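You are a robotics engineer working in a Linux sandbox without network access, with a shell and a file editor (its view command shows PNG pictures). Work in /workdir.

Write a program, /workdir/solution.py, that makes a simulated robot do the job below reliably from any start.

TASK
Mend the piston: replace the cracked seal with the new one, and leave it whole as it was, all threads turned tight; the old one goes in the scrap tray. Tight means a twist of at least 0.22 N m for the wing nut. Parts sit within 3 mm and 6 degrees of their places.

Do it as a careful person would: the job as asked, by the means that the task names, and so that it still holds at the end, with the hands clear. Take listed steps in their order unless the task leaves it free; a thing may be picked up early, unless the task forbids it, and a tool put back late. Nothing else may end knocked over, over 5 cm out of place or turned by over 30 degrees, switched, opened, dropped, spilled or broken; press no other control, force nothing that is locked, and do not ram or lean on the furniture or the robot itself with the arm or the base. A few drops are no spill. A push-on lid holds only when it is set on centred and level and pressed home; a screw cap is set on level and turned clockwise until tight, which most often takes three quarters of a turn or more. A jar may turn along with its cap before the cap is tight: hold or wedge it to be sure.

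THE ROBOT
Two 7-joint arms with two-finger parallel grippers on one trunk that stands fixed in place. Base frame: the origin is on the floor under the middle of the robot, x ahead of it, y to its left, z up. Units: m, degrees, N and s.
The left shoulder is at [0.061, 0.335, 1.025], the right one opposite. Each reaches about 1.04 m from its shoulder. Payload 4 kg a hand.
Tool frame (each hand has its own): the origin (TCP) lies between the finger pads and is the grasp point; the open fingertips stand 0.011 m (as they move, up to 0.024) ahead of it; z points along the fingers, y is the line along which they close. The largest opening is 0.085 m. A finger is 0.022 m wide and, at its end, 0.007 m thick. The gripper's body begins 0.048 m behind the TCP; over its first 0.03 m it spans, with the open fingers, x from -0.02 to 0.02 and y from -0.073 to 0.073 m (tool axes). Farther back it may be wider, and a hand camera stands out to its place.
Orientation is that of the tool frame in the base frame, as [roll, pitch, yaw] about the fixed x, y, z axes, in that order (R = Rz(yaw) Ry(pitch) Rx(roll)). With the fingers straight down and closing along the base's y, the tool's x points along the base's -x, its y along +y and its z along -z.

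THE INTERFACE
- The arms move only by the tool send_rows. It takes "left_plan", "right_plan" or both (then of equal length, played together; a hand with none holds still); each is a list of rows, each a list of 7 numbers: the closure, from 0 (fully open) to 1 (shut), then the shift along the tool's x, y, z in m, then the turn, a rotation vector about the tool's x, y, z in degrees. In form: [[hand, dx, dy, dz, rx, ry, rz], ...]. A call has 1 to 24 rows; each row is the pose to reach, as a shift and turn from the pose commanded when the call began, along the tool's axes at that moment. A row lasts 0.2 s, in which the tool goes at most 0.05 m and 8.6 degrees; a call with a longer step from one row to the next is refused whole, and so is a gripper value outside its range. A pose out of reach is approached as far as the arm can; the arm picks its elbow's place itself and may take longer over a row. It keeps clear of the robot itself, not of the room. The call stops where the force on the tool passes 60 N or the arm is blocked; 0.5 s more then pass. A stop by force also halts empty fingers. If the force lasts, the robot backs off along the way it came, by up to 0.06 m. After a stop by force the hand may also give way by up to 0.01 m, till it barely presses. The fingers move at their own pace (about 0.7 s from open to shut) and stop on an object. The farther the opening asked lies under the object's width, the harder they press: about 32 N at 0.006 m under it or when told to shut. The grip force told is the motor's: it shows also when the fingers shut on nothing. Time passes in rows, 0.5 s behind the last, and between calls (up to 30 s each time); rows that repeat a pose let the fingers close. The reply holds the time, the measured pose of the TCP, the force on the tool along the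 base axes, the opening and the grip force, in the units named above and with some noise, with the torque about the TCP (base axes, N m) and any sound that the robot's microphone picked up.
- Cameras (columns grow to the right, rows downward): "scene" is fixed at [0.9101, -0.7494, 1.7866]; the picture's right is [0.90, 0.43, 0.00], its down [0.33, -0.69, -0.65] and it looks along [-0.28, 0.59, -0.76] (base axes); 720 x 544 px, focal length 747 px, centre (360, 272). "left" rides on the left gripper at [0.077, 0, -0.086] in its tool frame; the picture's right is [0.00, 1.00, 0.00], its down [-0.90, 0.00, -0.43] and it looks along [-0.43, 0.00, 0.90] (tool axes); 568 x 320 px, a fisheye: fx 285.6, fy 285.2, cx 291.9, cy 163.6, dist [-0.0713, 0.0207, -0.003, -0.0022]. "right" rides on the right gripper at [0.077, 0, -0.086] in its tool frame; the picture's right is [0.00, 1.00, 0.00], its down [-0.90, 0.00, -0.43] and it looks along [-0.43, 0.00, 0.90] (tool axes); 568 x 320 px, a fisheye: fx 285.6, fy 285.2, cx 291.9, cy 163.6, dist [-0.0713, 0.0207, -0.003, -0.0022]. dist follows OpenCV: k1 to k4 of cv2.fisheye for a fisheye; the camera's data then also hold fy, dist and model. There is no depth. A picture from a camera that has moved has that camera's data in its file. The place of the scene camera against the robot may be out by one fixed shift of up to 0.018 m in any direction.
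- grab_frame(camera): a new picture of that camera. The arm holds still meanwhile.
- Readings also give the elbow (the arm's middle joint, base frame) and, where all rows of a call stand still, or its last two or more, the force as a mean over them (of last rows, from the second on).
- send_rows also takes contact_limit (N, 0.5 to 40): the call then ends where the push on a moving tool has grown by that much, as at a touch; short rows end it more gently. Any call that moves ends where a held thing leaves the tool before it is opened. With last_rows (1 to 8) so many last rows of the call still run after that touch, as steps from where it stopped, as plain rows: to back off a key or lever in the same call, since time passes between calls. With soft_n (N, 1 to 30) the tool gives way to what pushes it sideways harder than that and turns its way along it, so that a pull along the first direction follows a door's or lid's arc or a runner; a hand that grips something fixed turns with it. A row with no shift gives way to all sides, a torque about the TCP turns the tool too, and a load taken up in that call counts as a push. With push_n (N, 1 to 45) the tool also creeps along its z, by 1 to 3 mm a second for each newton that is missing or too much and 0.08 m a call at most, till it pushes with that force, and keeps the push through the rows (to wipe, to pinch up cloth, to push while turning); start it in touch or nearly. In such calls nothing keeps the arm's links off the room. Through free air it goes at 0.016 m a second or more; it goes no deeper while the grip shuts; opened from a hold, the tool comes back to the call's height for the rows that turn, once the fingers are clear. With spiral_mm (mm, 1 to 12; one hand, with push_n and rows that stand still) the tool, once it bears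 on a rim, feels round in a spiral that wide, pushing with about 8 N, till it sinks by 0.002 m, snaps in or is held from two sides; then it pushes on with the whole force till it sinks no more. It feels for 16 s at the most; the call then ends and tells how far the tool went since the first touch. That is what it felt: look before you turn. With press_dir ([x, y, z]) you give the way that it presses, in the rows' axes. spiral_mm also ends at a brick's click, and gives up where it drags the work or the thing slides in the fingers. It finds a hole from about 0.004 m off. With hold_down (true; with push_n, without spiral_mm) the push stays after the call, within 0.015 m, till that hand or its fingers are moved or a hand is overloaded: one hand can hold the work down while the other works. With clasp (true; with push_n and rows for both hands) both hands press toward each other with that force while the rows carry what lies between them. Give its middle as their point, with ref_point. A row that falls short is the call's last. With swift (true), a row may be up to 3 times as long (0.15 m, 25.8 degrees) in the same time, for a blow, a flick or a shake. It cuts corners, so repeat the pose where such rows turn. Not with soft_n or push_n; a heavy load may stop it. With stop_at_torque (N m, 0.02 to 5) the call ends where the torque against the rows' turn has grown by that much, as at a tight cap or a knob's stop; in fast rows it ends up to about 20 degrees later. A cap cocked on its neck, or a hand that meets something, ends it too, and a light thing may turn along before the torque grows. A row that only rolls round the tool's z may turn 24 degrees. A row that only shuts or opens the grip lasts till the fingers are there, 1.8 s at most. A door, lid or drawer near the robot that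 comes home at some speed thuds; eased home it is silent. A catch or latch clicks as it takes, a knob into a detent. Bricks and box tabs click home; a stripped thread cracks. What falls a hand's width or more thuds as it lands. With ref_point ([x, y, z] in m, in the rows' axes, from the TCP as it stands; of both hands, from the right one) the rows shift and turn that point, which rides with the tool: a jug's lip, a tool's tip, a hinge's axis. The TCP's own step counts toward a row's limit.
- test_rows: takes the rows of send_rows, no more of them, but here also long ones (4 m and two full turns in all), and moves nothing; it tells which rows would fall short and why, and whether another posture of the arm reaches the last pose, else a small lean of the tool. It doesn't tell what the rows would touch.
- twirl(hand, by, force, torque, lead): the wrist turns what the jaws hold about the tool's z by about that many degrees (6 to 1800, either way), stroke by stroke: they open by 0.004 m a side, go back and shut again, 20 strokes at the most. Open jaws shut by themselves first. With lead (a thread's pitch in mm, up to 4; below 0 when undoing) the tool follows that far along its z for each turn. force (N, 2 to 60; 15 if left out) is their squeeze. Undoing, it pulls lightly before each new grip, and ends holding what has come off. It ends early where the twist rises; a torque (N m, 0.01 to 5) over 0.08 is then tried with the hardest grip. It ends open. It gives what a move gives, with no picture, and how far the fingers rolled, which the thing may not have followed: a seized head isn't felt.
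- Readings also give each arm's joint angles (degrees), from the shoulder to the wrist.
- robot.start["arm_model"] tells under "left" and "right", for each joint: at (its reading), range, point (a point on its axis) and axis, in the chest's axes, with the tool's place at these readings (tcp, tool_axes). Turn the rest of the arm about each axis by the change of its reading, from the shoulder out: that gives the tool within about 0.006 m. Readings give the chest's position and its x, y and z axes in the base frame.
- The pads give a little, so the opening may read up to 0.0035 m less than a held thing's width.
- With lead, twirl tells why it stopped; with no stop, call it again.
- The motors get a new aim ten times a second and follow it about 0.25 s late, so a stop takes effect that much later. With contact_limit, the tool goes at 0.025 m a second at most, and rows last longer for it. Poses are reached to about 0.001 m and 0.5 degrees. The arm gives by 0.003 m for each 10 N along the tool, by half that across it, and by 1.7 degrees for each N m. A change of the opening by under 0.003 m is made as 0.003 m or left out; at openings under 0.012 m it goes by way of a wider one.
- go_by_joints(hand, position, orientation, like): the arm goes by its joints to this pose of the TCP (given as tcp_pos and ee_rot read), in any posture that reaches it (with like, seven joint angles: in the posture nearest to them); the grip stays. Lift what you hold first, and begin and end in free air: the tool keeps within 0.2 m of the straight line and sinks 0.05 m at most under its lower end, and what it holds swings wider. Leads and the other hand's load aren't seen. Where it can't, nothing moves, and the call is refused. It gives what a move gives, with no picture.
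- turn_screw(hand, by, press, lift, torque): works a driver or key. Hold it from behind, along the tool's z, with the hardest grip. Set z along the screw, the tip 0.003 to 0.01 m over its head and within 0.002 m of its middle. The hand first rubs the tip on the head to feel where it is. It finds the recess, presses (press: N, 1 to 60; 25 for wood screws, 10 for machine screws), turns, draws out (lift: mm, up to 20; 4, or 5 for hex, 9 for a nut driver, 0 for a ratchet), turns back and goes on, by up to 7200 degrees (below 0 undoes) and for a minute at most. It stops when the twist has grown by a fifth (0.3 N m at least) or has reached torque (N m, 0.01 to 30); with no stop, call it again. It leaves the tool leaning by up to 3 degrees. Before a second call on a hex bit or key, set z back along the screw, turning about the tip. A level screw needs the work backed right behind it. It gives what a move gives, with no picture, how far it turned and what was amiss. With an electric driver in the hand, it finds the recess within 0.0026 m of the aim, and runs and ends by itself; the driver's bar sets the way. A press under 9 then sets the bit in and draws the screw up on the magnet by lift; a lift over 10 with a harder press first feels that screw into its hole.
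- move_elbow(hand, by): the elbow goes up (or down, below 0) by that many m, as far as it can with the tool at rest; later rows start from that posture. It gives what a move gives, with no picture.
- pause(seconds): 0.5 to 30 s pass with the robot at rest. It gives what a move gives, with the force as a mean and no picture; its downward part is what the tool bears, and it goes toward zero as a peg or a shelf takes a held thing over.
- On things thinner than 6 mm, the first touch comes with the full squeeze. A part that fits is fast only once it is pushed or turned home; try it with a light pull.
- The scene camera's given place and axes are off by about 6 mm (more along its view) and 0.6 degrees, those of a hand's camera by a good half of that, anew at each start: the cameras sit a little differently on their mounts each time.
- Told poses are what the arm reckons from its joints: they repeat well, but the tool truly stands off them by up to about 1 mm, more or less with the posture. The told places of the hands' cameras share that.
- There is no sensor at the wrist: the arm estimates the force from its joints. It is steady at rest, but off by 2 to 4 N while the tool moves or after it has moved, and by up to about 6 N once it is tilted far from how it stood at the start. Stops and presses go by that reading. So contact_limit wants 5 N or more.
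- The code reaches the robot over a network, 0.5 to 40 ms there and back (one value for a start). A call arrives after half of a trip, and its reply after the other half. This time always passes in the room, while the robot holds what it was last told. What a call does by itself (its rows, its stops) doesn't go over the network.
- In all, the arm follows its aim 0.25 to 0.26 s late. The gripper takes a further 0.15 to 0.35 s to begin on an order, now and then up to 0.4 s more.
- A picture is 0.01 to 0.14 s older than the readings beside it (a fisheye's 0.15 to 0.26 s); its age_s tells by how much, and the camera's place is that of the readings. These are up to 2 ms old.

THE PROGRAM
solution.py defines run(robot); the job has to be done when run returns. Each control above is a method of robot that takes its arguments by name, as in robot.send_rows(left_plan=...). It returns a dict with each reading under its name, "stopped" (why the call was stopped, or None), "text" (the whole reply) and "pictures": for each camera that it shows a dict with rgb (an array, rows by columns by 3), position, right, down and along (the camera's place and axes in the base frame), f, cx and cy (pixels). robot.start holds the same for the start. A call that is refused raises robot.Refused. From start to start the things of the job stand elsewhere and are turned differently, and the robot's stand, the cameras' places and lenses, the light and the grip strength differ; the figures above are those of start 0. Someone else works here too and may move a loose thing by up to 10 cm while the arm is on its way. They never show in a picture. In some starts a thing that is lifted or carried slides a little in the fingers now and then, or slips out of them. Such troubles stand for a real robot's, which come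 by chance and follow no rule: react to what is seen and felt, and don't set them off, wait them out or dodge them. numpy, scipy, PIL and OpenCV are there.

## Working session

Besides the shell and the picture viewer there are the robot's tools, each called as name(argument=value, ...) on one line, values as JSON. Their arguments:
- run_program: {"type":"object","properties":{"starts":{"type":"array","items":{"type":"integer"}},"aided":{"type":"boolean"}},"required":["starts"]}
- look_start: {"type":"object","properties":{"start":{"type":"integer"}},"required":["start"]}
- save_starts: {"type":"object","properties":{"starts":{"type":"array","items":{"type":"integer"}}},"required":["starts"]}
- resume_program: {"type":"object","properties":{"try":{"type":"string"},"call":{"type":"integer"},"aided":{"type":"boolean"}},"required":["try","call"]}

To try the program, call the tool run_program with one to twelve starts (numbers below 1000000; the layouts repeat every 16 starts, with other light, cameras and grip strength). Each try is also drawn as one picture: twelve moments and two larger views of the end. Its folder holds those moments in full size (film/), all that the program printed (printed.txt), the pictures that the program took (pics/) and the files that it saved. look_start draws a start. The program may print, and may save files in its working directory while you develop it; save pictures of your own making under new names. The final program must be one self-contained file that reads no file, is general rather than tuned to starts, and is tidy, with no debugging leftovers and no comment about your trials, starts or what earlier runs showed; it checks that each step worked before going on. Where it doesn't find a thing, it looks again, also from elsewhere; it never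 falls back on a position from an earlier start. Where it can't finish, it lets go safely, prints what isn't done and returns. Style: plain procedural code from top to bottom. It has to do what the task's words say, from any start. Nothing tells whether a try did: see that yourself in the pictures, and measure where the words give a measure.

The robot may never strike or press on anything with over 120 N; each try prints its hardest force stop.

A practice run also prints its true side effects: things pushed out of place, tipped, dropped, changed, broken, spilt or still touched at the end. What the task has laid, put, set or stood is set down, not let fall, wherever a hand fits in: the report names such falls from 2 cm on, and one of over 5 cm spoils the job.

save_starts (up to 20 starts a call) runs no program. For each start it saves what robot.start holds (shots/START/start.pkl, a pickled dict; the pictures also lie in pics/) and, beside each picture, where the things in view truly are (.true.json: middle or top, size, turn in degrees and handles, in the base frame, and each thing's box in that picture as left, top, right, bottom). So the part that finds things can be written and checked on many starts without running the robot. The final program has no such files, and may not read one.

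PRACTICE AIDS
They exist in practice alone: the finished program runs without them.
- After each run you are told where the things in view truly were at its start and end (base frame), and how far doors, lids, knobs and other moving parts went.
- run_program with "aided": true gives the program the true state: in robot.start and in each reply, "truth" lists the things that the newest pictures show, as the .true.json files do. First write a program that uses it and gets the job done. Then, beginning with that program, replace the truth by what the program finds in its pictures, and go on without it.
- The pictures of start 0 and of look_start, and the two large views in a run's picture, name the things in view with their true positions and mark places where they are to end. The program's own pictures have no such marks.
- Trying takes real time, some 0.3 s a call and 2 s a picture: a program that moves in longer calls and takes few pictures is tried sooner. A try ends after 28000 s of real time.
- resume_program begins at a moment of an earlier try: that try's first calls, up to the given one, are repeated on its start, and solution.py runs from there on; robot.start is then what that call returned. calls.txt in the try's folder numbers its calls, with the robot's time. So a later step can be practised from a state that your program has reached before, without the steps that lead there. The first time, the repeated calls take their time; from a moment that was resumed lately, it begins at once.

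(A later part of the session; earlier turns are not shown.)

View /workdir/w/a.png

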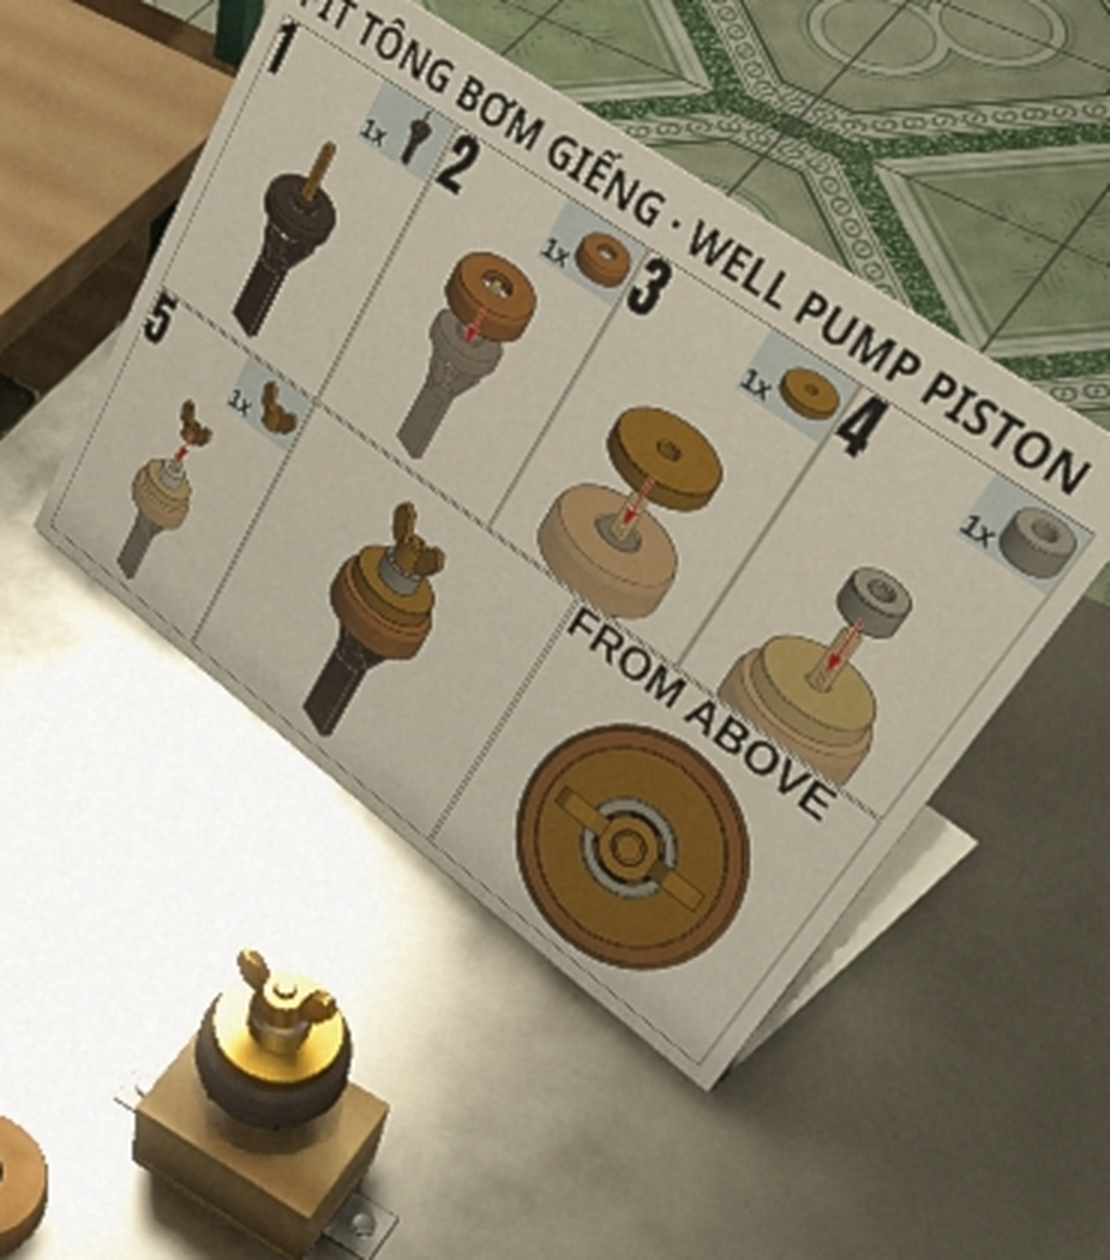

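View /workdir/w/b.png

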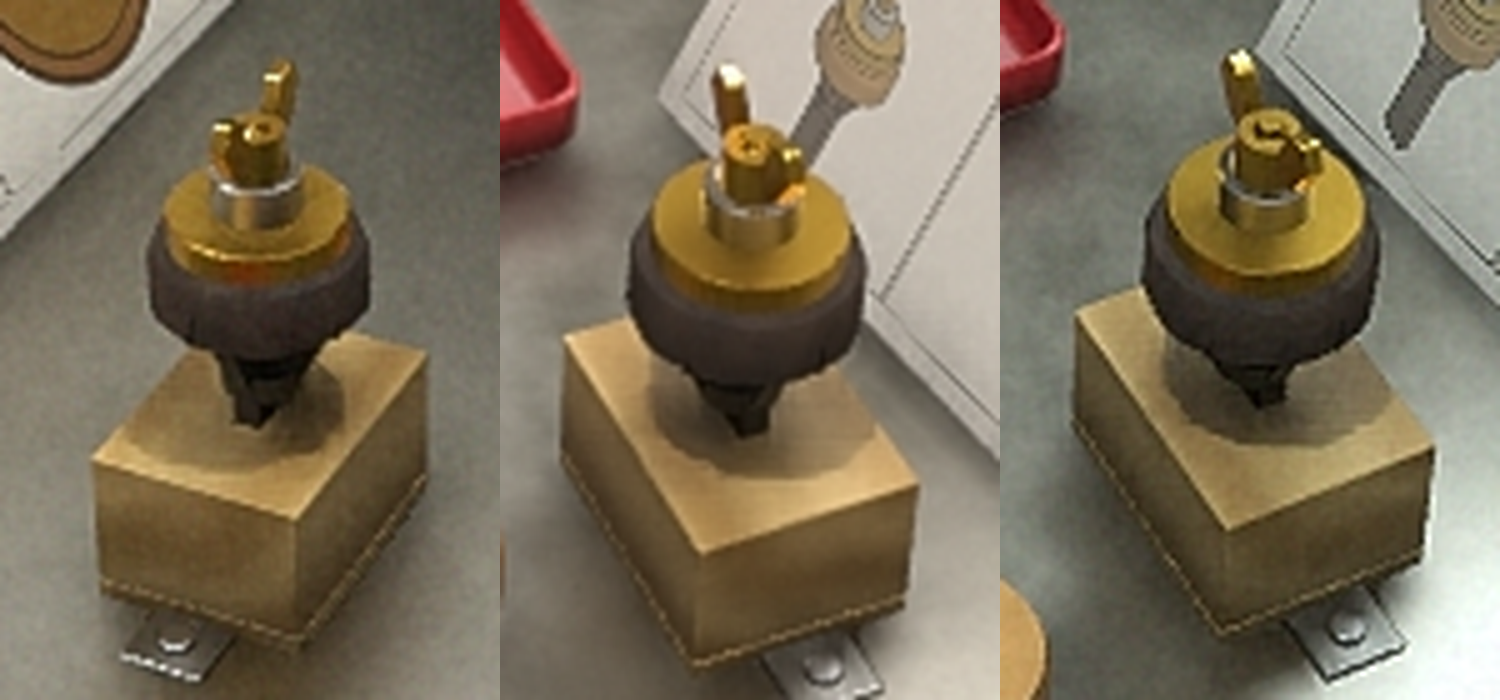

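```bash
cd /workdir; mkdir -p dev; cat > dev/lib0.py <<'EOF'
import numpy as np, pickle, json
from scipy.spatial.transform import Rotation as Rot
H='right'
S={}
def upd(r):
    S['r']=r
    S['p']=np.array(r[H+'_tcp_pos']); S['R']=Rot.from_euler('xyz',r[H+'_ee_rot'],degrees=True).as_matrix()
    return r
def down(yaw,tilt=0):
    # yaw 0: camera toward the robot
    return Rot.from_euler('z',yaw,degrees=True).as_matrix()@Rot.from_euler('y',-tilt,degrees=True).as_matrix()@np.diag([-1.,1,-1])
def brief(r,tag=''):
    print(tag,'t',r['clock'],'p',r[H+'_tcp_pos'],'rot',r[H+'_ee_rot'],'F',r[H+'_contact_force'],'M',r[H+'_moment'],'w',r[H+'_width'],'g',r[H+'_finger_force'],'j7',r[H+'_joint angles'][6],'stop',r['stopped'],'pics',list(r.get('pictures',{})))
def extra(r):
    for l in r['text'].split('\n'):
        if not l.startswith(('left_','right_','chest','clock')): print('   >',l)
def truth(r,names=None):
    t=r.get('truth')
    if isinstance(t,dict): t=t.get('things',t)
    out={}
    for x in t or []:
        out[x['name']]=x
    return out
def move(robot,p,R=None,g=None,step=0.04,astep=8,hold=0,**kw):
    if R is None: R=S['R']
    if g is not None: S['g']=g
    g=S.get('g',0)
    while True:
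        d=S['R'].T@(np.array(p)-S['p']); rv=Rot.from_matrix(S['R'].T@R).as_rotvec(degrees=True)
        n=int(max(1,np.ceil(np.linalg.norm(d)/step),np.ceil(np.linalg.norm(rv)/astep)))
        m=min(n,24-hold)
        rows=[[g,*(d*(i+1)/n),*(rv*(i+1)/n)] for i in range(m)]
        rows+= [rows[-1]]*hold
        r=upd(robot.send_rows(**{H+'_plan':[[float(v) for v in x] for x in rows]},**kw))
        if m==n or r['stopped']: return r
def rel(robot,rows,**kw):
    S['g']=rows[-1][0]
    return upd(robot.send_rows(**{H+'_plan':[[float(v) for v in x] for x in rows]},**kw))
def snap(robot,name,cam=H):
    r=robot.grab_frame(camera=cam)
    upd(r)
    pickle.dump(r,open(name+'.pkl','wb'))
    return r
EOF
cat dev/lib0.py > solution.py; cat >> solution.py <<'EOF'
def run(robot):
    r=upd(robot.start); print(r.keys()); print(r['truth'])
    T=truth(r); c=np.array(T['wing nut']['centre'])
    r=move(robot,[c[0]-0.03,c[1],0.98],down(0)); print(r['text']); print(r.keys())
    r=snap(robot,'a0'); print(r['text']); print(r.keys())
    r=move(robot,[c[0],c[1],0.92],down(0)); brief(r); extra(r)
    r=snap(robot,'a1')
    r=move(robot,[c[0],c[1],0.92],down(47)); brief(r); extra(r)
    r=snap(robot,'a2')
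    r=move(robot,[c[0],c[1],0.885],down(47)); brief(r); extra(r)
    r=snap(robot,'a3')
    r=move(robot,[c[0],c[1],0.885],down(-43)); brief(r); extra(r)
    r=snap(robot,'a4')
    r=move(robot,[c[0],c[1],0.885],down(-133)); brief(r); extra(r)
    r=snap(robot,'a5')
    r=move(robot,[c[0],c[1],0.95],down(0),g=1); brief(r); extra(r)
    r=snap(robot,'a6')
    for g in (0.9,0.8,0.7,0.5,0.3,0.1,0):
        r=rel(robot,[[g,0,0,0,0,0,0]]); brief(r,g)
EOF
```

```text
(no output)
```

run_program(starts=[0], aided=true)

```text
start 0: the program crashed; ended at 2 s after 2 calls; force stops 0; side effects: none; picture: runs/002_start0/film.png
truly, at the start (base frame, m): new seal middle [0.826, -0.158, 0.729], turned 62.0 degrees; backing plate middle [0.677, -0.075, 0.825], turned -43.0 degrees; spacer sleeve middle [0.677, -0.075, 0.835], turned -43.0 degrees; wing nut middle [0.677, -0.075, 0.852], turned -43.0 degrees; cracked seal middle [0.677, -0.075, 0.811], turned -43.0 degrees; scrap top [0.503, 0.046, 0.724], turned -43.0 degrees; scrap tray middle [0.503, 0.046, 0.731], turned -43.0 degrees; piston body middle [0.677, -0.075, 0.791], turned -43.0 degrees
truly, at the end (base frame, m): new seal middle [0.826, -0.158, 0.729], turned 62.0 degrees; backing plate middle [0.677, -0.075, 0.825], turned -43.0 degrees; spacer sleeve middle [0.677, -0.075, 0.835], turned -43.0 degrees; wing nut middle [0.677, -0.075, 0.852], turned -43.0 degrees; cracked seal middle [0.677, -0.075, 0.811], turned -43.0 degrees; scrap top [0.503, 0.046, 0.724], turned -43.0 degrees; piston body middle [0.677, -0.075, 0.791], turned -43.0 degrees; scrap tray middle [0.503, 0.046, 0.731], turned -43.0 degrees; piston leaflet middle [0.842, 0.122, 0.853], turned -42.0 degrees
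oot_top_z': [0.829, 0.841]}, {'name': 'wing nut', 'centre': [0.677, -0.075, 0.852], 'size': [0.042, 0.018, 0.023], 'yaw': -43.0, 'tilt': 0, 'foot_top_z': [0.841, 0.864]}, {'name': 'cracked seal', 'centre': [0.677, -0.075, 0.811], 'size': [0.059, 0.059, 0.018], 'yaw': -43.0, 'tilt': 0, 'foot_top_z': [0.802, 0.82]}, {'name': 'scrap', 'top': [0.503, 0.046, 0.724], 'size': [0.114, 0.114], 'yaw': -43.0}, {'name': 'scrap tray', 'centre': [0.503, 0.046, 0.731], 'size': [0.12, 0.12, 0.022], 'yaw': -43.0, 'tilt': 0, 'foot_top_z': [0.72, 0.742]}, {'name': 'piston body', 'centre': [0.677, -0.075, 0.791], 'size': [0.049, 0.049, 0.13], 'yaw': -43.0, 'tilt': 0, 'foot_top_z': [0.726, 0.856]}]
clock: 2.4
left_tcp_pos: [0.4447, 0.1166, 1.0817]
left_ee_rot: [179.9, 0.0, -179.9]
left_contact_force: [1.5, 0.1, -0.1]
left_moment: [-0.01, 0.23, 0.02]
left_width: 0.0853
left_finger_force: 0.1
left_joint angles: [8.8, 20.3, -29.7, 77.9, 10.0, 84.4, 141.9]
left_elbow: [0.2019, 0.3139, 1.421]
right_tcp_pos: [0.6469, -0.0752, 0.9798]
right_ee_rot: [-180.0, -0.2, 179.9]
right_contact_force: [-0.6, -0.5, -0.3]
right_moment: [0.18, -0.17, 0.14]
right_width: 0.0853
right_finger_force: 0.0
right_joint angles: [9.9, 57.8, -52.4, 38.1, 42.2, 95.9, 140.6]
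right_elbow: [0.409, -0.2771, 1.2529]
right joints allow a turn about the tool's z of: [330.0, -40.0]
chest position: [-0.0001, -0.0001, 1.0249]
chest axes: [[1.0, 0.0, 0.0001], [0.0, 1.0, 0.0], [-0.0001, 0.0, 1.0]]
dict_keys(['stopped', 'text', 'clock', 'left_tcp_pos', 'left_ee_rot', 'left_contact_force', 'left_moment', 'left_width', 'left_finger_force', 'left_joint angles', 'left_elbow', 'right_tcp_pos', 'right_ee_rot', 'right_contact_force', 'right_moment', 'right_width', 'right_finger_force', 'right_joint angles', 'right_elbow', "right joints allow a turn about the tool's z of", 'chest position', 'chest axes', 'truth', 'pictures'])
Traceback (most recent call last):
  File "solution.py", line 48, in run
    r=snap(robot,'a0'); print(r['text']); print(r.keys())
  File "solution.py", line 41, in snap
    upd(r)
    ~~~^^^
  File "solution.py", line 7, in upd
    S['p']=np.array(r[H+'_tcp_pos']); S['R']=Rot.from_euler('xyz',r[H+'_ee_rot'],degrees=True).as_matrix()
                    ~^^^^^^^^^^^^^^
KeyError: 'right_tcp_pos'
```

```bash
cd /workdir; python3 - <<'EOF'
s=open('dev/lib0.py').read()
s=s.replace("""    upd(r)
    pickle.dump(r,open(name+'.pkl','wb'))""","""    r['arm']={k:v for k,v in S['r'].items() if k!='pictures'}
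    pickle.dump(r,open(name+'.pkl','wb'))""")
open('dev/lib0.py','w').write(s)
EOF
cat dev/lib0.py > solution.py; cat >> solution.py <<'EOF'
def run(robot):
    r=upd(robot.start)
    T=truth(r); c=np.array(T['wing nut']['centre'])
    r=move(robot,[c[0]-0.03,c[1],0.98],down(0))
    r=snap(robot,'a0'); print(r['text']); print(r.keys())
    r=move(robot,[c[0],c[1],0.92],down(0)); brief(r); extra(r)
    r=snap(robot,'a1')
    r=move(robot,[c[0],c[1],0.885],down(-43)); brief(r); extra(r)
    r=snap(robot,'a2')
    r=move(robot,[c[0],c[1],0.885],down(-133)); brief(r); extra(r)
    r=snap(robot,'a3')
    r=move(robot,[c[0],c[1],0.92],down(-223)); brief(r); extra(r)
    r=snap(robot,'a4')
    r=move(robot,[c[0],c[1],0.92],down(-313)); brief(r); extra(r)
    r=snap(robot,'a5')
    r=move(robot,[c[0],c[1],0.95],down(-160),g=1); brief(r); extra(r)
    r=move(robot,[c[0],c[1],0.95],down(0),g=1); brief(r); extra(r)
    r=snap(robot,'a6')
    for g in (0.9,0.8,0.7,0.5,0.3,0.1,0):
        r=rel(robot,[[g,0,0,0,0,0,0]]); brief(r,g)
EOF
```

```text
(no output)
```

run_program(starts=[0], aided=true)

```text
start 0: the program ran to its end; ended at 31 s after 22 calls; force stops 0; side effects: none; picture: runs/003_start0/film.png
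truly, at the start (base frame, m): new seal middle [0.826, -0.158, 0.729], turned 62.0 degrees; backing plate middle [0.677, -0.075, 0.825], turned -43.0 degrees; spacer sleeve middle [0.677, -0.075, 0.835], turned -43.0 degrees; wing nut middle [0.677, -0.075, 0.852], turned -43.0 degrees; cracked seal middle [0.677, -0.075, 0.811], turned -43.0 degrees; scrap top [0.503, 0.046, 0.724], turned -43.0 degrees; scrap tray middle [0.503, 0.046, 0.731], turned -43.0 degrees; piston body middle [0.677, -0.075, 0.791], turned -43.0 degrees
truly, at the end (base frame, m): new seal middle [0.826, -0.158, 0.729], turned 62.0 degrees; backing plate middle [0.677, -0.075, 0.825], turned -43.0 degrees; spacer sleeve middle [0.677, -0.075, 0.835], turned -43.0 degrees; wing nut middle [0.677, -0.075, 0.852], turned -43.0 degrees; cracked seal middle [0.677, -0.075, 0.811], turned -43.0 degrees; scrap top [0.503, 0.046, 0.724], turned -43.0 degrees; piston body middle [0.677, -0.075, 0.791], turned -43.0 degrees; piston leaflet middle [0.842, 0.122, 0.853], turned -42.0 degrees; scrap tray middle [0.503, 0.046, 0.731], turned -43.0 degrees
t 3.4 p [0.6771, -0.0747, 0.9193] rot [179.8, 0.0, 179.9] F [-0.2, 0.8, -0.5] M [0.0, -0.03, 0.09] w 0.0853 g 0.0 j7 142.7 stop None pics []
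   > right joints allow a turn about the tool's z of: [330.0, -30.0]
 t 5.3 p [0.6771, -0.0752, 0.8851] rot [-179.9, 0.2, 137.1] F [-0.7, 0.7, 2.0] M [-0.16, -0.11, 0.07] w 0.0853 g 0.0 j7 99.4 stop None pics []
   > right joints allow a turn about the tool's z of: [290.0, -80.0]
 t 8.3 p [0.6768, -0.075, 0.8849] rot [180.0, -0.1, 47.0] F [0.2, 0.9, -0.4] M [-0.1, 0.04, 0.02] w 0.0853 g 0.0 j7 13.7 stop None pics []
   > right joints allow a turn about the tool's z of: [200.0, -170.0]
 t 11.2 p [0.6768, -0.0745, 0.9213] rot [-179.8, -0.3, -42.8] F [-2.3, -0.1, -0.8] M [-0.03, -0.3, 0.07] w 0.0853 g 0.0 j7 -70.5 stop None pics []
   > right joints allow a turn about the tool's z of: [110.0, -260.0]
 t 14.2 p [0.6772, -0.0754, 0.9189] rot [179.8, -0.4, -133.1] F [0.9, 0.1, 1.1] M [-0.13, 0.15, 0.1] w 0.0853 g 0.1 j7 -155.9 stop None pics []
   > right joints allow a turn about the tool's z of: [20.0, -350.0]
 t 18.7 p [0.6768, -0.0756, 0.9503] rot [-180.0, 0.0, 20.1] F [0.4, 0.0, -1.6] M [0.08, 0.13, 0.16] w 0.0 g 25.4 j7 -9.0 stop None pics []
   > right joints allow a turn about the tool's z of: [170.0, -190.0]
 t 23.2 p [0.6778, -0.0745, 0.9496] rot [179.6, 0.1, 179.8] F [0.6, 1.2, 0.5] M [-0.04, 0.06, -0.06] w 0.0 g 25.8 j7 145.1 stop None pics []
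   > right joints allow a turn about the tool's z of: [330.0, -30.0]
0.9 t 24.3 p [0.6777, -0.0745, 0.9496] rot [179.7, 0.2, 179.7] F [0.6, 1.2, 0.6] M [-0.05, 0.06, -0.05] w 0.0081 g 0.1 j7 145.0 stop None pics []
0.8 t 25.4 p [0.6778, -0.0745, 0.9496] rot [179.7, 0.2, 179.7] F [0.6, 1.2, 0.6] M [-0.04, 0.07, -0.05] w 0.0167 g 0.0 j7 145.0 stop None pics []
0.7 t 26.5 p [0.6778, -0.0745, 0.9496] rot [179.7, 0.2, 179.7] F [0.6, 1.2, 0.7] M [-0.04, 0.07, -0.06] w 0.0259 g 0.1 j7 145.0 stop None pics []
0.5 t 27.8 p [0.6778, -0.0745, 0.9496] rot [179.7, 0.2, 179.7] F [0.6, 1.3, 0.7] M [-0.06, 0.06, -0.06] w 0.0429 g 0.0 j7 145.0 stop None pics []
0.3 t 28.9 p [0.6778, -0.0745, 0.9496] rot [179.7, 0.2, 179.7] F [0.6, 1.2, 0.6] M [-0.05, 0.07, -0.06] w 0.0599 g 0.0 j7 145.0 stop None pics []
0.1 t 30.0 p [0.6778, -0.0745, 0.9496] rot [179.7, 0.2, 179.7] F [0.6, 1.2, 0.5] M [-0.05, 0.07, -0.06] w 0.0767 g 0.0 j7 145.0 stop None pics []
0 t 31.1 p [0.6778, -0.0745, 0.9496] rot [179.7, 0.2, 179.7] F [0.6, 1.3, 0.6] M [-0.06, 0.06, -0.06] w 0.0848 g 0.0 j7 145.0 stop None pics []
```

```bash
cd /workdir; ls -R runs/003_start0 | head -60; cat runs/003_start0/calls.txt | cut -c1-200 | head -8; head -c 600 runs/003_start0/printed.txt; cat > dev/mont.py <<'EOF'
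import sys
from PIL import Image
def mont(files,out,cols=2,scale=1.0,crop=None):
    ims=[Image.open(f).convert('RGB') if isinstance(f,str) else Image.fromarray(f) for f in files]
    if crop: ims=[i.crop(crop) for i in ims]
    ims=[i.resize((int(i.width*scale),int(i.height*scale)),Image.LANCZOS) for i in ims]
    w=max(i.width for i in ims);h=max(i.height for i in ims)
    rows=(len(ims)+cols-1)//cols
    m=Image.new('RGB',(w*cols,h*rows))
    for k,i in enumerate(ims): m.paste(i,((k%cols)*w,(k//cols)*h))
    m.save(out)
if __name__=='__main__':
    mont(sys.argv[4:],sys.argv[1],int(sys.argv[2]),float(sys.argv[3]))
EOF
python3 dev/mont.py w/a.png 2 1.3 $(ls runs/003_start0/pics/*right.png | tail -7)
```

```text
runs/003_start0:
a0.pkl
a1.pkl
a2.pkl
a3.pkl
a4.pkl
a5.pkl
a6.pkl
calls.txt
film
film.png
pics
printed.txt
solution.py

runs/003_start0/film:
00_0s.png
01_5s.png
02_5s.png
03_11s.png
04_11s.png
05_19s.png
06_19s.png
07_24s.png
08_24s.png
09_30s.png
10_30s.png
11_31s.png

runs/003_start0/pics:
000_left.json
000_left.png
000_right.json
000_right.png
000_scene.json
000_scene.png
002_right.json
002_right.png
004_right.json
004_right.png
007_right.json
007_right.png
009_right.json
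009_right.png
012_right.json
012_right.png
014_right.json
014_right.png
018_right.json
018_right.png
1 2.4 s send_rows
2 2.4 s grab_frame
3 3.4 s send_rows
4 3.4 s grab_frame
5 5.3 s send_rows
6 5.3 s grab_frame
7 8.3 s send_rows
8 8.3 s grab_frame
taken
dict_keys(['stopped', 'text', 'taken', 'truth', 'pictures', 'arm'])
 t 3.4 p [0.6771, -0.0747, 0.9193] rot [179.8, 0.0, 179.9] F [-0.2, 0.8, -0.5] M [0.0, -0.03, 0.09] w 0.0853 g 0.0 j7 142.7 stop None pics []
   > right joints allow a turn about the tool's z of: [330.0, -30.0]
 t 5.3 p [0.6771, -0.0752, 0.8851] rot [-179.9, 0.2, 137.1] F [-0.7, 0.7, 2.0] M [-0.16, -0.11, 0.07] w 0.0853 g 0.0 j7 99.4 stop None pics []
   > right joints allow a turn about the tool's z of: [290.0, -80.0]
 t 8.3 p [0.6768, -0.075, 0.8849] rot [180.0, -0.1, 47.0] F [0.2, 0.9, -0.4] M [-0.1, 0.04, 0.02] w 0.0
```

View /workdir/w/a.png

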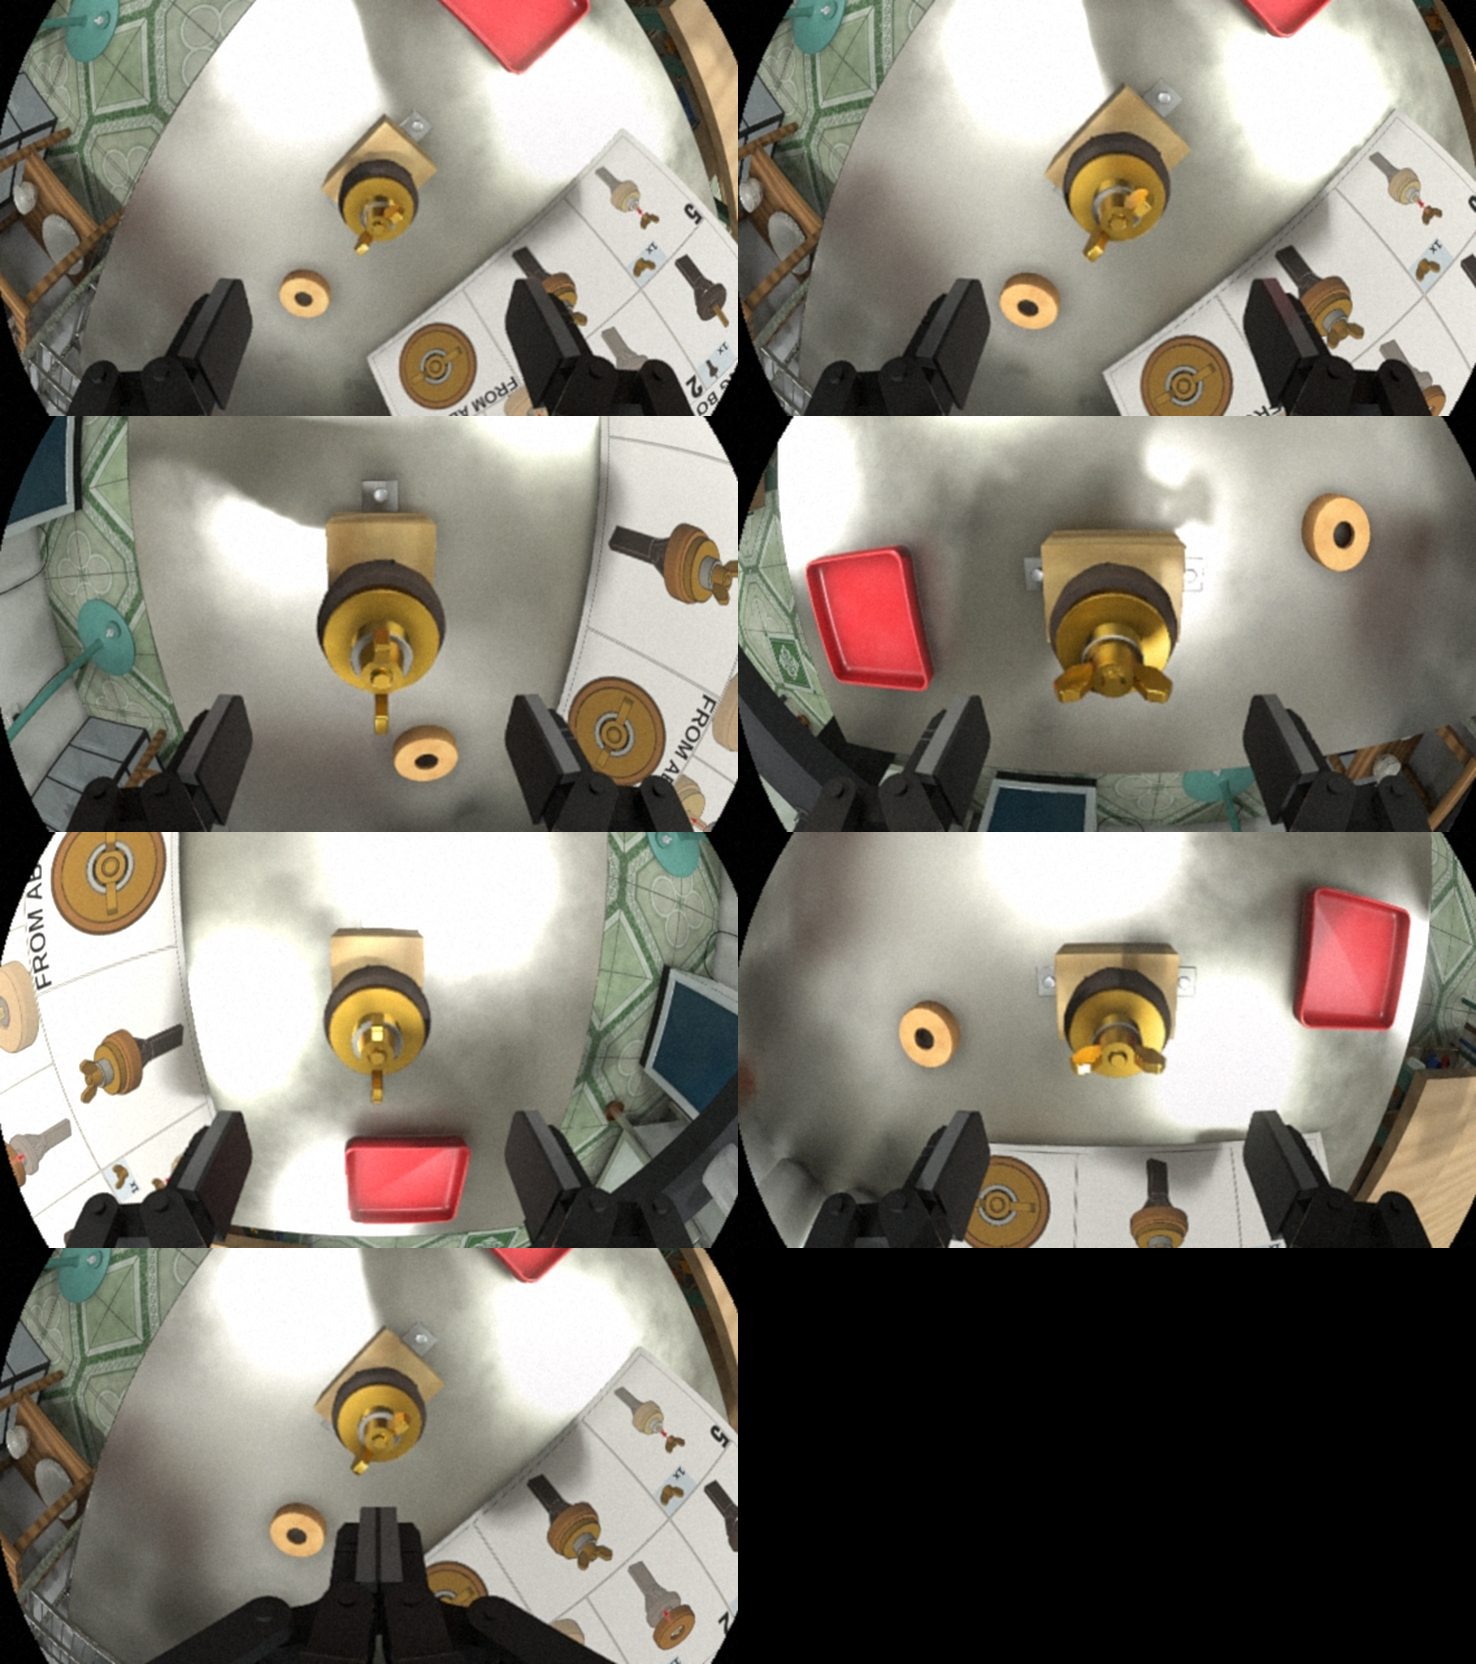

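```bash
cd /workdir; cat >> dev/lib0.py <<'EOF'
def cl(w): return 1-w/0.0853
def tr(r,*names):
    T=truth(r)
    for n in names:
        if n in T: x=T[n]; print('     ',n,x['centre'],'yaw',x['yaw'],'tilt',x['tilt'],x['foot_top_z'])
def b(r,tag=''):
    print(tag,r['clock'],r[H+'_tcp_pos'],'yaw',round((r[H+'_ee_rot'][2]-180+330)%360-330,1),'F',r[H+'_contact_force'],'M',r[H+'_moment'],'w',r[H+'_width'],'g',r[H+'_finger_force'],r['stopped'] or '')
    for l in r['text'].split('\n'):
        if not l.startswith(('left','right','chest','clock')): print('   >',l)
def grip(robot,g): return rel(robot,[[g,0,0,0,0,0,0]])
def roll(robot,deg,dz=0,step=20,**kw):
    n=int(np.ceil(abs(deg)/step))
    return rel(robot,[[S['g'],0,0,dz*(i+1)/n,0,0,deg*(i+1)/n] for i in range(n)],**kw)
EOF
cat dev/lib0.py > solution.py; cat >> solution.py <<'EOF'
def run(robot):
    r=upd(robot.start)
    T=truth(r); c=np.array(T['wing nut']['centre'])
    r=move(robot,[c[0],c[1],0.95],down(-110))
    r=move(robot,[c[0],c[1],0.92],down(-223),g=cl(0.056))
    r=snap(robot,'a0')
    r=move(robot,[c[0],c[1],0.868],down(-223)); b(r)
    r=move(robot,[c[0],c[1],0.868],down(-223)); b(r)
    r=snap(robot,'a1')
    r=grip(robot,1); b(r,'shut'); tr(r,'wing nut')
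    r=snap(robot,'a2')
    for k in range(6):
        r=roll(robot,-5,step=5); b(r,'small'); tr(r,'wing nut')
    r=roll(robot,-150); b(r,'turn'); tr(r,'wing nut','piston body','spacer sleeve')
    for k in range(4):
        r=grip(robot,cl(0.056)); 
        r=roll(robot,180); 
        r=grip(robot,1); b(r,'shut')
        r=roll(robot,-180); b(r,'turn'); tr(r,'wing nut')
    r=snap(robot,'a3')
EOF
```

```text
(no output)
```

run_program(starts=[0], aided=true)

```text
start 0: the program ran to its end; ended at 56 s after 32 calls; force stops 0; side effects: pp nut is still touched; picture: runs/004_start0/film.png
truly, at the start (base frame, m): new seal middle [0.826, -0.158, 0.729], turned 62.0 degrees; backing plate middle [0.677, -0.075, 0.825], turned -43.0 degrees; spacer sleeve middle [0.677, -0.075, 0.835], turned -43.0 degrees; wing nut middle [0.677, -0.075, 0.852], turned -43.0 degrees; cracked seal middle [0.677, -0.075, 0.811], turned -43.0 degrees; scrap top [0.503, 0.046, 0.724], turned -43.0 degrees; scrap tray middle [0.503, 0.046, 0.731], turned -43.0 degrees; piston body middle [0.677, -0.075, 0.791], turned -43.0 degrees
truly, at the end (base frame, m): new seal middle [0.826, -0.158, 0.729], turned 62.0 degrees; backing plate middle [0.677, -0.075, 0.825], turned -42.0 degrees; spacer sleeve middle [0.677, -0.075, 0.835], turned -42.0 degrees; wing nut middle [0.678, -0.076, 0.856], turned 115.0 degrees; cracked seal middle [0.677, -0.075, 0.811], turned -42.0 degrees; scrap top [0.503, 0.046, 0.724], turned -43.0 degrees; piston body middle [0.677, -0.076, 0.791], turned -42.0 degrees; scrap tray middle [0.503, 0.046, 0.731], turned -43.0 degrees; piston leaflet middle [0.842, 0.122, 0.853], turned -42.0 degrees
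, 0.864]
small 12.2 [0.6775, -0.0748, 0.8676] yaw -218.4 F [0.2, 1.4, 0.2] M [0.01, 0.07, -0.01] w 0.0167 g 32.2 
      wing nut [0.677, -0.076, 0.852] yaw -39.0 tilt 0 [0.841, 0.864]
small 12.9 [0.6775, -0.0747, 0.8677] yaw -213.3 F [-0.6, 1.4, -0.7] M [-0.02, 0.01, -0.12] w 0.0167 g 31.9 
      wing nut [0.677, -0.076, 0.852] yaw -34.0 tilt 0 [0.841, 0.864]
small 13.6 [0.6775, -0.0747, 0.8677] yaw -208.3 F [0.5, 0.2, 0.4] M [0.23, 0.09, -0.07] w 0.0167 g 31.8 
      wing nut [0.677, -0.076, 0.852] yaw -29.0 tilt 0 [0.841, 0.864]
small 14.3 [0.6775, -0.0747, 0.8677] yaw -203.0 F [0.4, 0.0, 0.5] M [0.21, 0.12, -0.32] w 0.0167 g 31.6 
      wing nut [0.677, -0.076, 0.853] yaw -24.0 tilt 0 [0.841, 0.864]
small 15.0 [0.6775, -0.0746, 0.8677] yaw -198.3 F [-1.1, 1.5, -0.1] M [-0.14, -0.03, -0.08] w 0.0167 g 31.1 
      wing nut [0.677, -0.076, 0.853] yaw -19.0 tilt 0 [0.841, 0.864]
small 15.7 [0.6775, -0.0746, 0.8677] yaw -193.0 F [-0.3, 0.7, 0.9] M [0.13, 0.11, 0.01] w 0.0167 g 32.0 
      wing nut [0.677, -0.076, 0.853] yaw -14.0 tilt 0 [0.841, 0.864]
turn 18.8 [0.6775, -0.0748, 0.8688] yaw -43.0 F [-0.3, 0.5, 0.2] M [-0.03, 0.37, 0.06] w 0.0167 g 31.8 
      wing nut [0.678, -0.076, 0.853] yaw 135.0 tilt 1 [0.842, 0.865]
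      piston body [0.677, -0.076, 0.791] yaw -41.0 tilt 1 [0.726, 0.856]
      spacer sleeve [0.677, -0.076, 0.835] yaw -41.0 tilt 1 [0.829, 0.841]
shut 24.8 [0.6776, -0.0745, 0.868] yaw -223.0 F [-0.2, 0.4, -0.2] M [0.05, -0.01, 0.08] w 0.0167 g 31.5 
turn 28.0 [0.677, -0.0745, 0.8694] yaw -43.1 F [-2.3, 1.7, 1.1] M [-0.01, -0.19, 0.12] w 0.0167 g 31.5 
      wing nut [0.678, -0.076, 0.854] yaw -47.0 tilt 1 [0.842, 0.865]
shut 33.8 [0.6771, -0.0746, 0.8678] yaw -223.2 F [-1.0, 0.3, 0.0] M [0.07, -0.07, 0.12] w 0.0167 g 31.4 
turn 37.2 [0.6774, -0.0745, 0.8696] yaw -42.8 F [-2.5, 0.3, 3.5] M [0.05, 0.01, 0.12] w 0.0157 g 31.7 
      wing nut [0.678, -0.076, 0.854] yaw 115.0 tilt 1 [0.843, 0.866]
shut 43.3 [0.6779, -0.0746, 0.868] yaw -223.1 F [-0.2, 0.1, 0.7] M [-0.06, 0.13, 0.08] w 0.0159 g 32.5 
turn 46.4 [0.6771, -0.0742, 0.8692] yaw -42.8 F [-2.9, 2.5, 1.7] M [0.18, 0.03, 0.08] w 0.0157 g 31.1 
      wing nut [0.678, -0.076, 0.855] yaw -65.0 tilt 1 [0.843, 0.866]
shut 52.9 [0.6776, -0.0751, 0.868] yaw -223.3 F [-1.2, 0.7, 0.1] M [0.02, -0.1, -0.06] w 0.0159 g 32.0 
turn 56.0 [0.6767, -0.0742, 0.8692] yaw -42.9 F [-2.6, 2.4, 1.5] M [-0.05, -0.1, 0.19] w 0.0159 g 31.8 
      wing nut [0.678, -0.076, 0.856] yaw 115.0 tilt 1 [0.844, 0.867]
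```

```bash
cd /workdir; head -12 runs/004_start0/printed.txt;  python3 - <<'EOF'
import sys; sys.path.insert(0,'dev')
from mont import mont
import glob
f=sorted(glob.glob('runs/004_start0/pics/*right.png'))[1:]
mont(f,'w/a.png',2,3,crop=(192,130,392,320))
EOF
cat dev/lib0.py > solution.py; cat >> solution.py <<'EOF'
def run(robot):
    r=upd(robot.start); S['g']=1
    for k in range(22):
        r=grip(robot,cl(0.056)); 
        r=roll(robot,180,dz=-0.0006,step=23); 
        r=grip(robot,1)
        r=roll(robot,-180,step=23); 
        f0=r[H+'_contact_force'][2];z0=r[H+'_tcp_pos'][2]
        r=rel(robot,[[1,0,0,-0.002,0,0,0]]*3)
        T=truth(r)
        print(k,'w',r[H+'_width'],'z',z0,r[H+'_tcp_pos'][2],'Fz',f0,r[H+'_contact_force'][2],'nut',T['wing nut']['foot_top_z'],T['wing nut']['yaw'],'body',T['piston body']['foot_top_z'],r['stopped'])
        r=rel(robot,[[1,0,0,0.002,0,0,0]]*1)
    r=snap(robot,'a3')
EOF
```

```text
 9.3 [0.6763, -0.0741, 0.8676] yaw -223.0 F [0.0, -1.6, 0.9] M [0.37, -0.11, 0.1] w 0.0564 g 0.1 
 10.0 [0.677, -0.075, 0.8674] yaw -223.0 F [-0.4, -0.9, 1.0] M [0.23, -0.12, 0.1] w 0.0564 g 0.1 
shut 11.5 [0.6769, -0.0748, 0.8675] yaw -223.0 F [-0.2, 0.5, 1.7] M [-0.04, -0.13, 0.02] w 0.0167 g 31.6 
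      wing nut [0.676, -0.076, 0.852] yaw -43.0 tilt 0 [0.841, 0.864]
small 12.2 [0.6775, -0.0748, 0.8676] yaw -218.4 F [0.2, 1.4, 0.2] M [0.01, 0.07, -0.01] w 0.0167 g 32.2 
      wing nut [0.677, -0.076, 0.852] yaw -39.0 tilt 0 [0.841, 0.864]
small 12.9 [0.6775, -0.0747, 0.8677] yaw -213.3 F [-0.6, 1.4, -0.7] M [-0.02, 0.01, -0.12] w 0.0167 g 31.9 
      wing nut [0.677, -0.076, 0.852] yaw -34.0 tilt 0 [0.841, 0.864]
small 13.6 [0.6775, -0.0747, 0.8677] yaw -208.3 F [0.5, 0.2, 0.4] M [0.23, 0.09, -0.07] w 0.0167 g 31.8 
      wing nut [0.677, -0.076, 0.852] yaw -29.0 tilt 0 [0.841, 0.864]
small 14.3 [0.6775, -0.0747, 0.8677] yaw -203.0 F [0.4, 0.0, 0.5] M [0.21, 0.12, -0.32] w 0.0167 g 31.6 
      wing nut [0.677, -0.076, 0.853] yaw -24.0 tilt 0 [0.841, 0.864]
```

View /workdir/w/a.png

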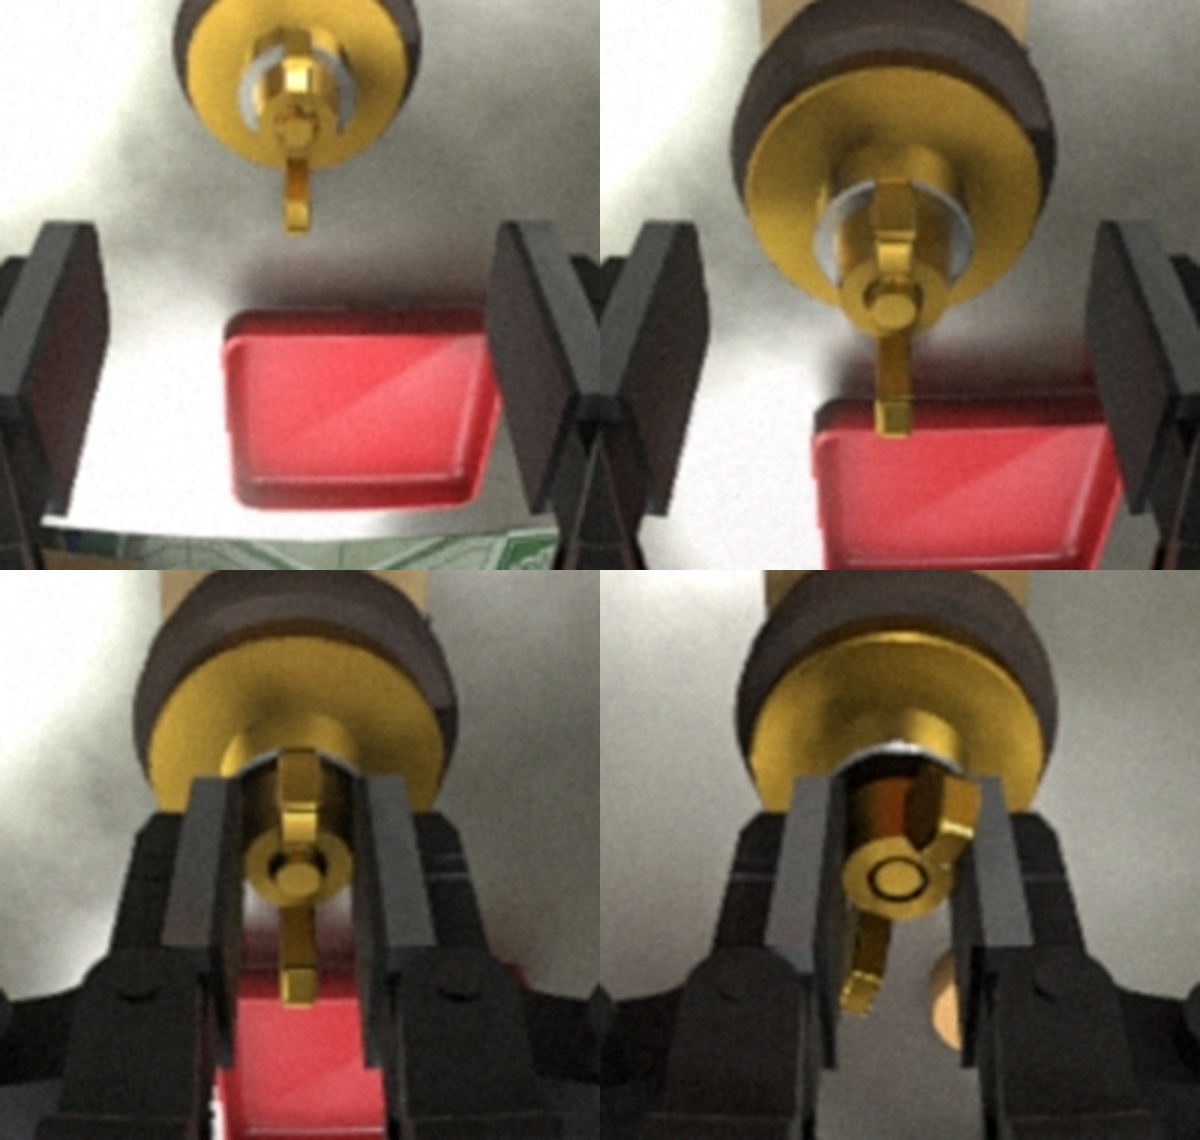

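resume_program(try="004_start0", call=31, aided=true)

```text
start 0: the program ran to its end; ended at 306 s after 133 calls; force stops 0; side effects: pp nut is still touched; picture: runs/005_start0/film.png
truly, at the start (base frame, m): new seal middle [0.826, -0.158, 0.729], turned 62.0 degrees; backing plate middle [0.677, -0.075, 0.825], turned -43.0 degrees; spacer sleeve middle [0.677, -0.075, 0.835], turned -43.0 degrees; wing nut middle [0.677, -0.075, 0.852], turned -43.0 degrees; cracked seal middle [0.677, -0.075, 0.811], turned -43.0 degrees; scrap top [0.503, 0.046, 0.724], turned -43.0 degrees; scrap tray middle [0.503, 0.046, 0.731], turned -43.0 degrees; piston body middle [0.677, -0.075, 0.791], turned -43.0 degrees
truly, at the end (base frame, m): new seal middle [0.826, -0.158, 0.729], turned 62.0 degrees; backing plate middle [0.677, -0.075, 0.825], turned -43.0 degrees; spacer sleeve middle [0.677, -0.075, 0.835], turned -43.0 degrees; wing nut middle [0.678, -0.076, 0.86], turned 116.0 degrees; cracked seal middle [0.677, -0.075, 0.811], turned -43.0 degrees; scrap top [0.503, 0.046, 0.724], turned -43.0 degrees; piston body middle [0.677, -0.076, 0.791], turned -43.0 degrees; piston leaflet middle [0.842, 0.122, 0.853], turned -42.0 degrees; scrap tray middle [0.503, 0.046, 0.731], turned -43.0 degrees
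0 w 0.0159 z 0.8699 0.8699 Fz 2.3 -0.2 nut [0.845, 0.868] -66.0 body [0.726, 0.856] None
1 w 0.0159 z 0.8706 0.8706 Fz 1.5 0.3 nut [0.845, 0.868] 114.0 body [0.726, 0.856] None
2 w 0.0159 z 0.8709 0.8709 Fz 0.9 -1.2 nut [0.846, 0.869] -66.0 body [0.726, 0.856] None
3 w 0.0159 z 0.8714 0.8714 Fz 1.1 -1.3 nut [0.846, 0.87] 114.0 body [0.726, 0.856] None
4 w 0.0159 z 0.872 0.872 Fz 1.7 -0.7 nut [0.847, 0.87] -66.0 body [0.726, 0.856] None
5 w 0.0159 z 0.8725 0.8725 Fz 1.3 -1.0 nut [0.848, 0.871] 114.0 body [0.726, 0.856] None
6 w 0.0159 z 0.8728 0.8729 Fz 1.1 -2.7 nut [0.848, 0.872] -66.0 body [0.726, 0.856] None
7 w 0.0159 z 0.8733 0.8738 Fz 2.7 -0.3 nut [0.85, 0.872] 114.0 body [0.726, 0.856] None
8 w 0.0159 z 0.8733 0.8754 Fz -0.9 -1.3 nut [0.851, 0.874] -66.0 body [0.726, 0.856] None
9 w 0.0159 z 0.8742 0.8756 Fz -1.2 -1.9 nut [0.851, 0.873] 114.0 body [0.726, 0.856] None
10 w 0.0157 z 0.8754 0.8761 Fz 3.1 -0.1 nut [0.85, 0.873] -65.0 body [0.726, 0.856] None
11 w 0.0157 z 0.8755 0.8768 Fz -0.3 -0.9 nut [0.85, 0.873] 114.0 body [0.726, 0.856] None
12 w 0.0157 z 0.8761 0.8766 Fz 2.2 -1.0 nut [0.849, 0.872] -65.0 body [0.726, 0.856] None
13 w 0.0157 z 0.8765 0.8774 Fz 0.9 -0.1 nut [0.85, 0.873] 115.0 body [0.726, 0.856] None
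14 w 0.0151 z 0.8768 0.8788 Fz -1.0 -1.3 nut [0.851, 0.874] -65.0 body [0.726, 0.856] None
15 w 0.0151 z 0.878 0.879 Fz 3.6 -0.6 nut [0.85, 0.872] 115.0 body [0.726, 0.856] None
16 w 0.0151 z 0.8781 0.8802 Fz 0.0 0.0 nut [0.851, 0.874] -65.0 body [0.726, 0.856] None
17 w 0.0151 z 0.8792 0.88 Fz 1.9 -0.4 nut [0.85, 0.873] 115.0 body [0.726, 0.856] None
18 w 0.0151 z 0.8793 0.8808 Fz 0.1 -1.5 nut [0.851, 0.874] -64.0 body [0.726, 0.856] None
19 w 0.0149 z 0.8805 0.8813 Fz 2.1 -0.6 nut [0.849, 0.872] 116.0 body [0.726, 0.856] None
20 w 0.0143 z 0.8814 0.8817 Fz 2.6 -0.7 nut [0.849, 0.872] -64.0 body [0.726, 0.856] None
21 w 0.0149 z 0.8812 0.8832 Fz 0.1 -1.3 nut [0.851, 0.874] 116.0 body [0.726, 0.856] None
```

```bash
cd /workdir; cat dev/lib0.py > solution.py; cat >> solution.py <<'EOF'
def run(robot):
    r=upd(robot.start); S['g']=1
    for k in range(8):
        r=rel(robot,[[1,0,0,-0.002,0,0,0]]*3)
        T=truth(r)
        print(k,'w',r[H+'_width'],'z',r[H+'_tcp_pos'][2],'Fz',r[H+'_contact_force'][2],'nut',T['wing nut']['foot_top_z'],T['wing nut']['yaw'],'body',T['piston body']['foot_top_z'],r['stopped'])
    for k in range(10):
        r=rel(robot,[[1,0,0,0.002,0,0,0]]*3)
        T=truth(r)
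        print(k,'w',r[H+'_width'],'z',r[H+'_tcp_pos'][2],'Fz',r[H+'_contact_force'][2],'nut',T['wing nut']['foot_top_z'],T['wing nut']['yaw'],'body',T['piston body']['foot_top_z'],r['stopped'])
EOF
```

```text
(no output)
```

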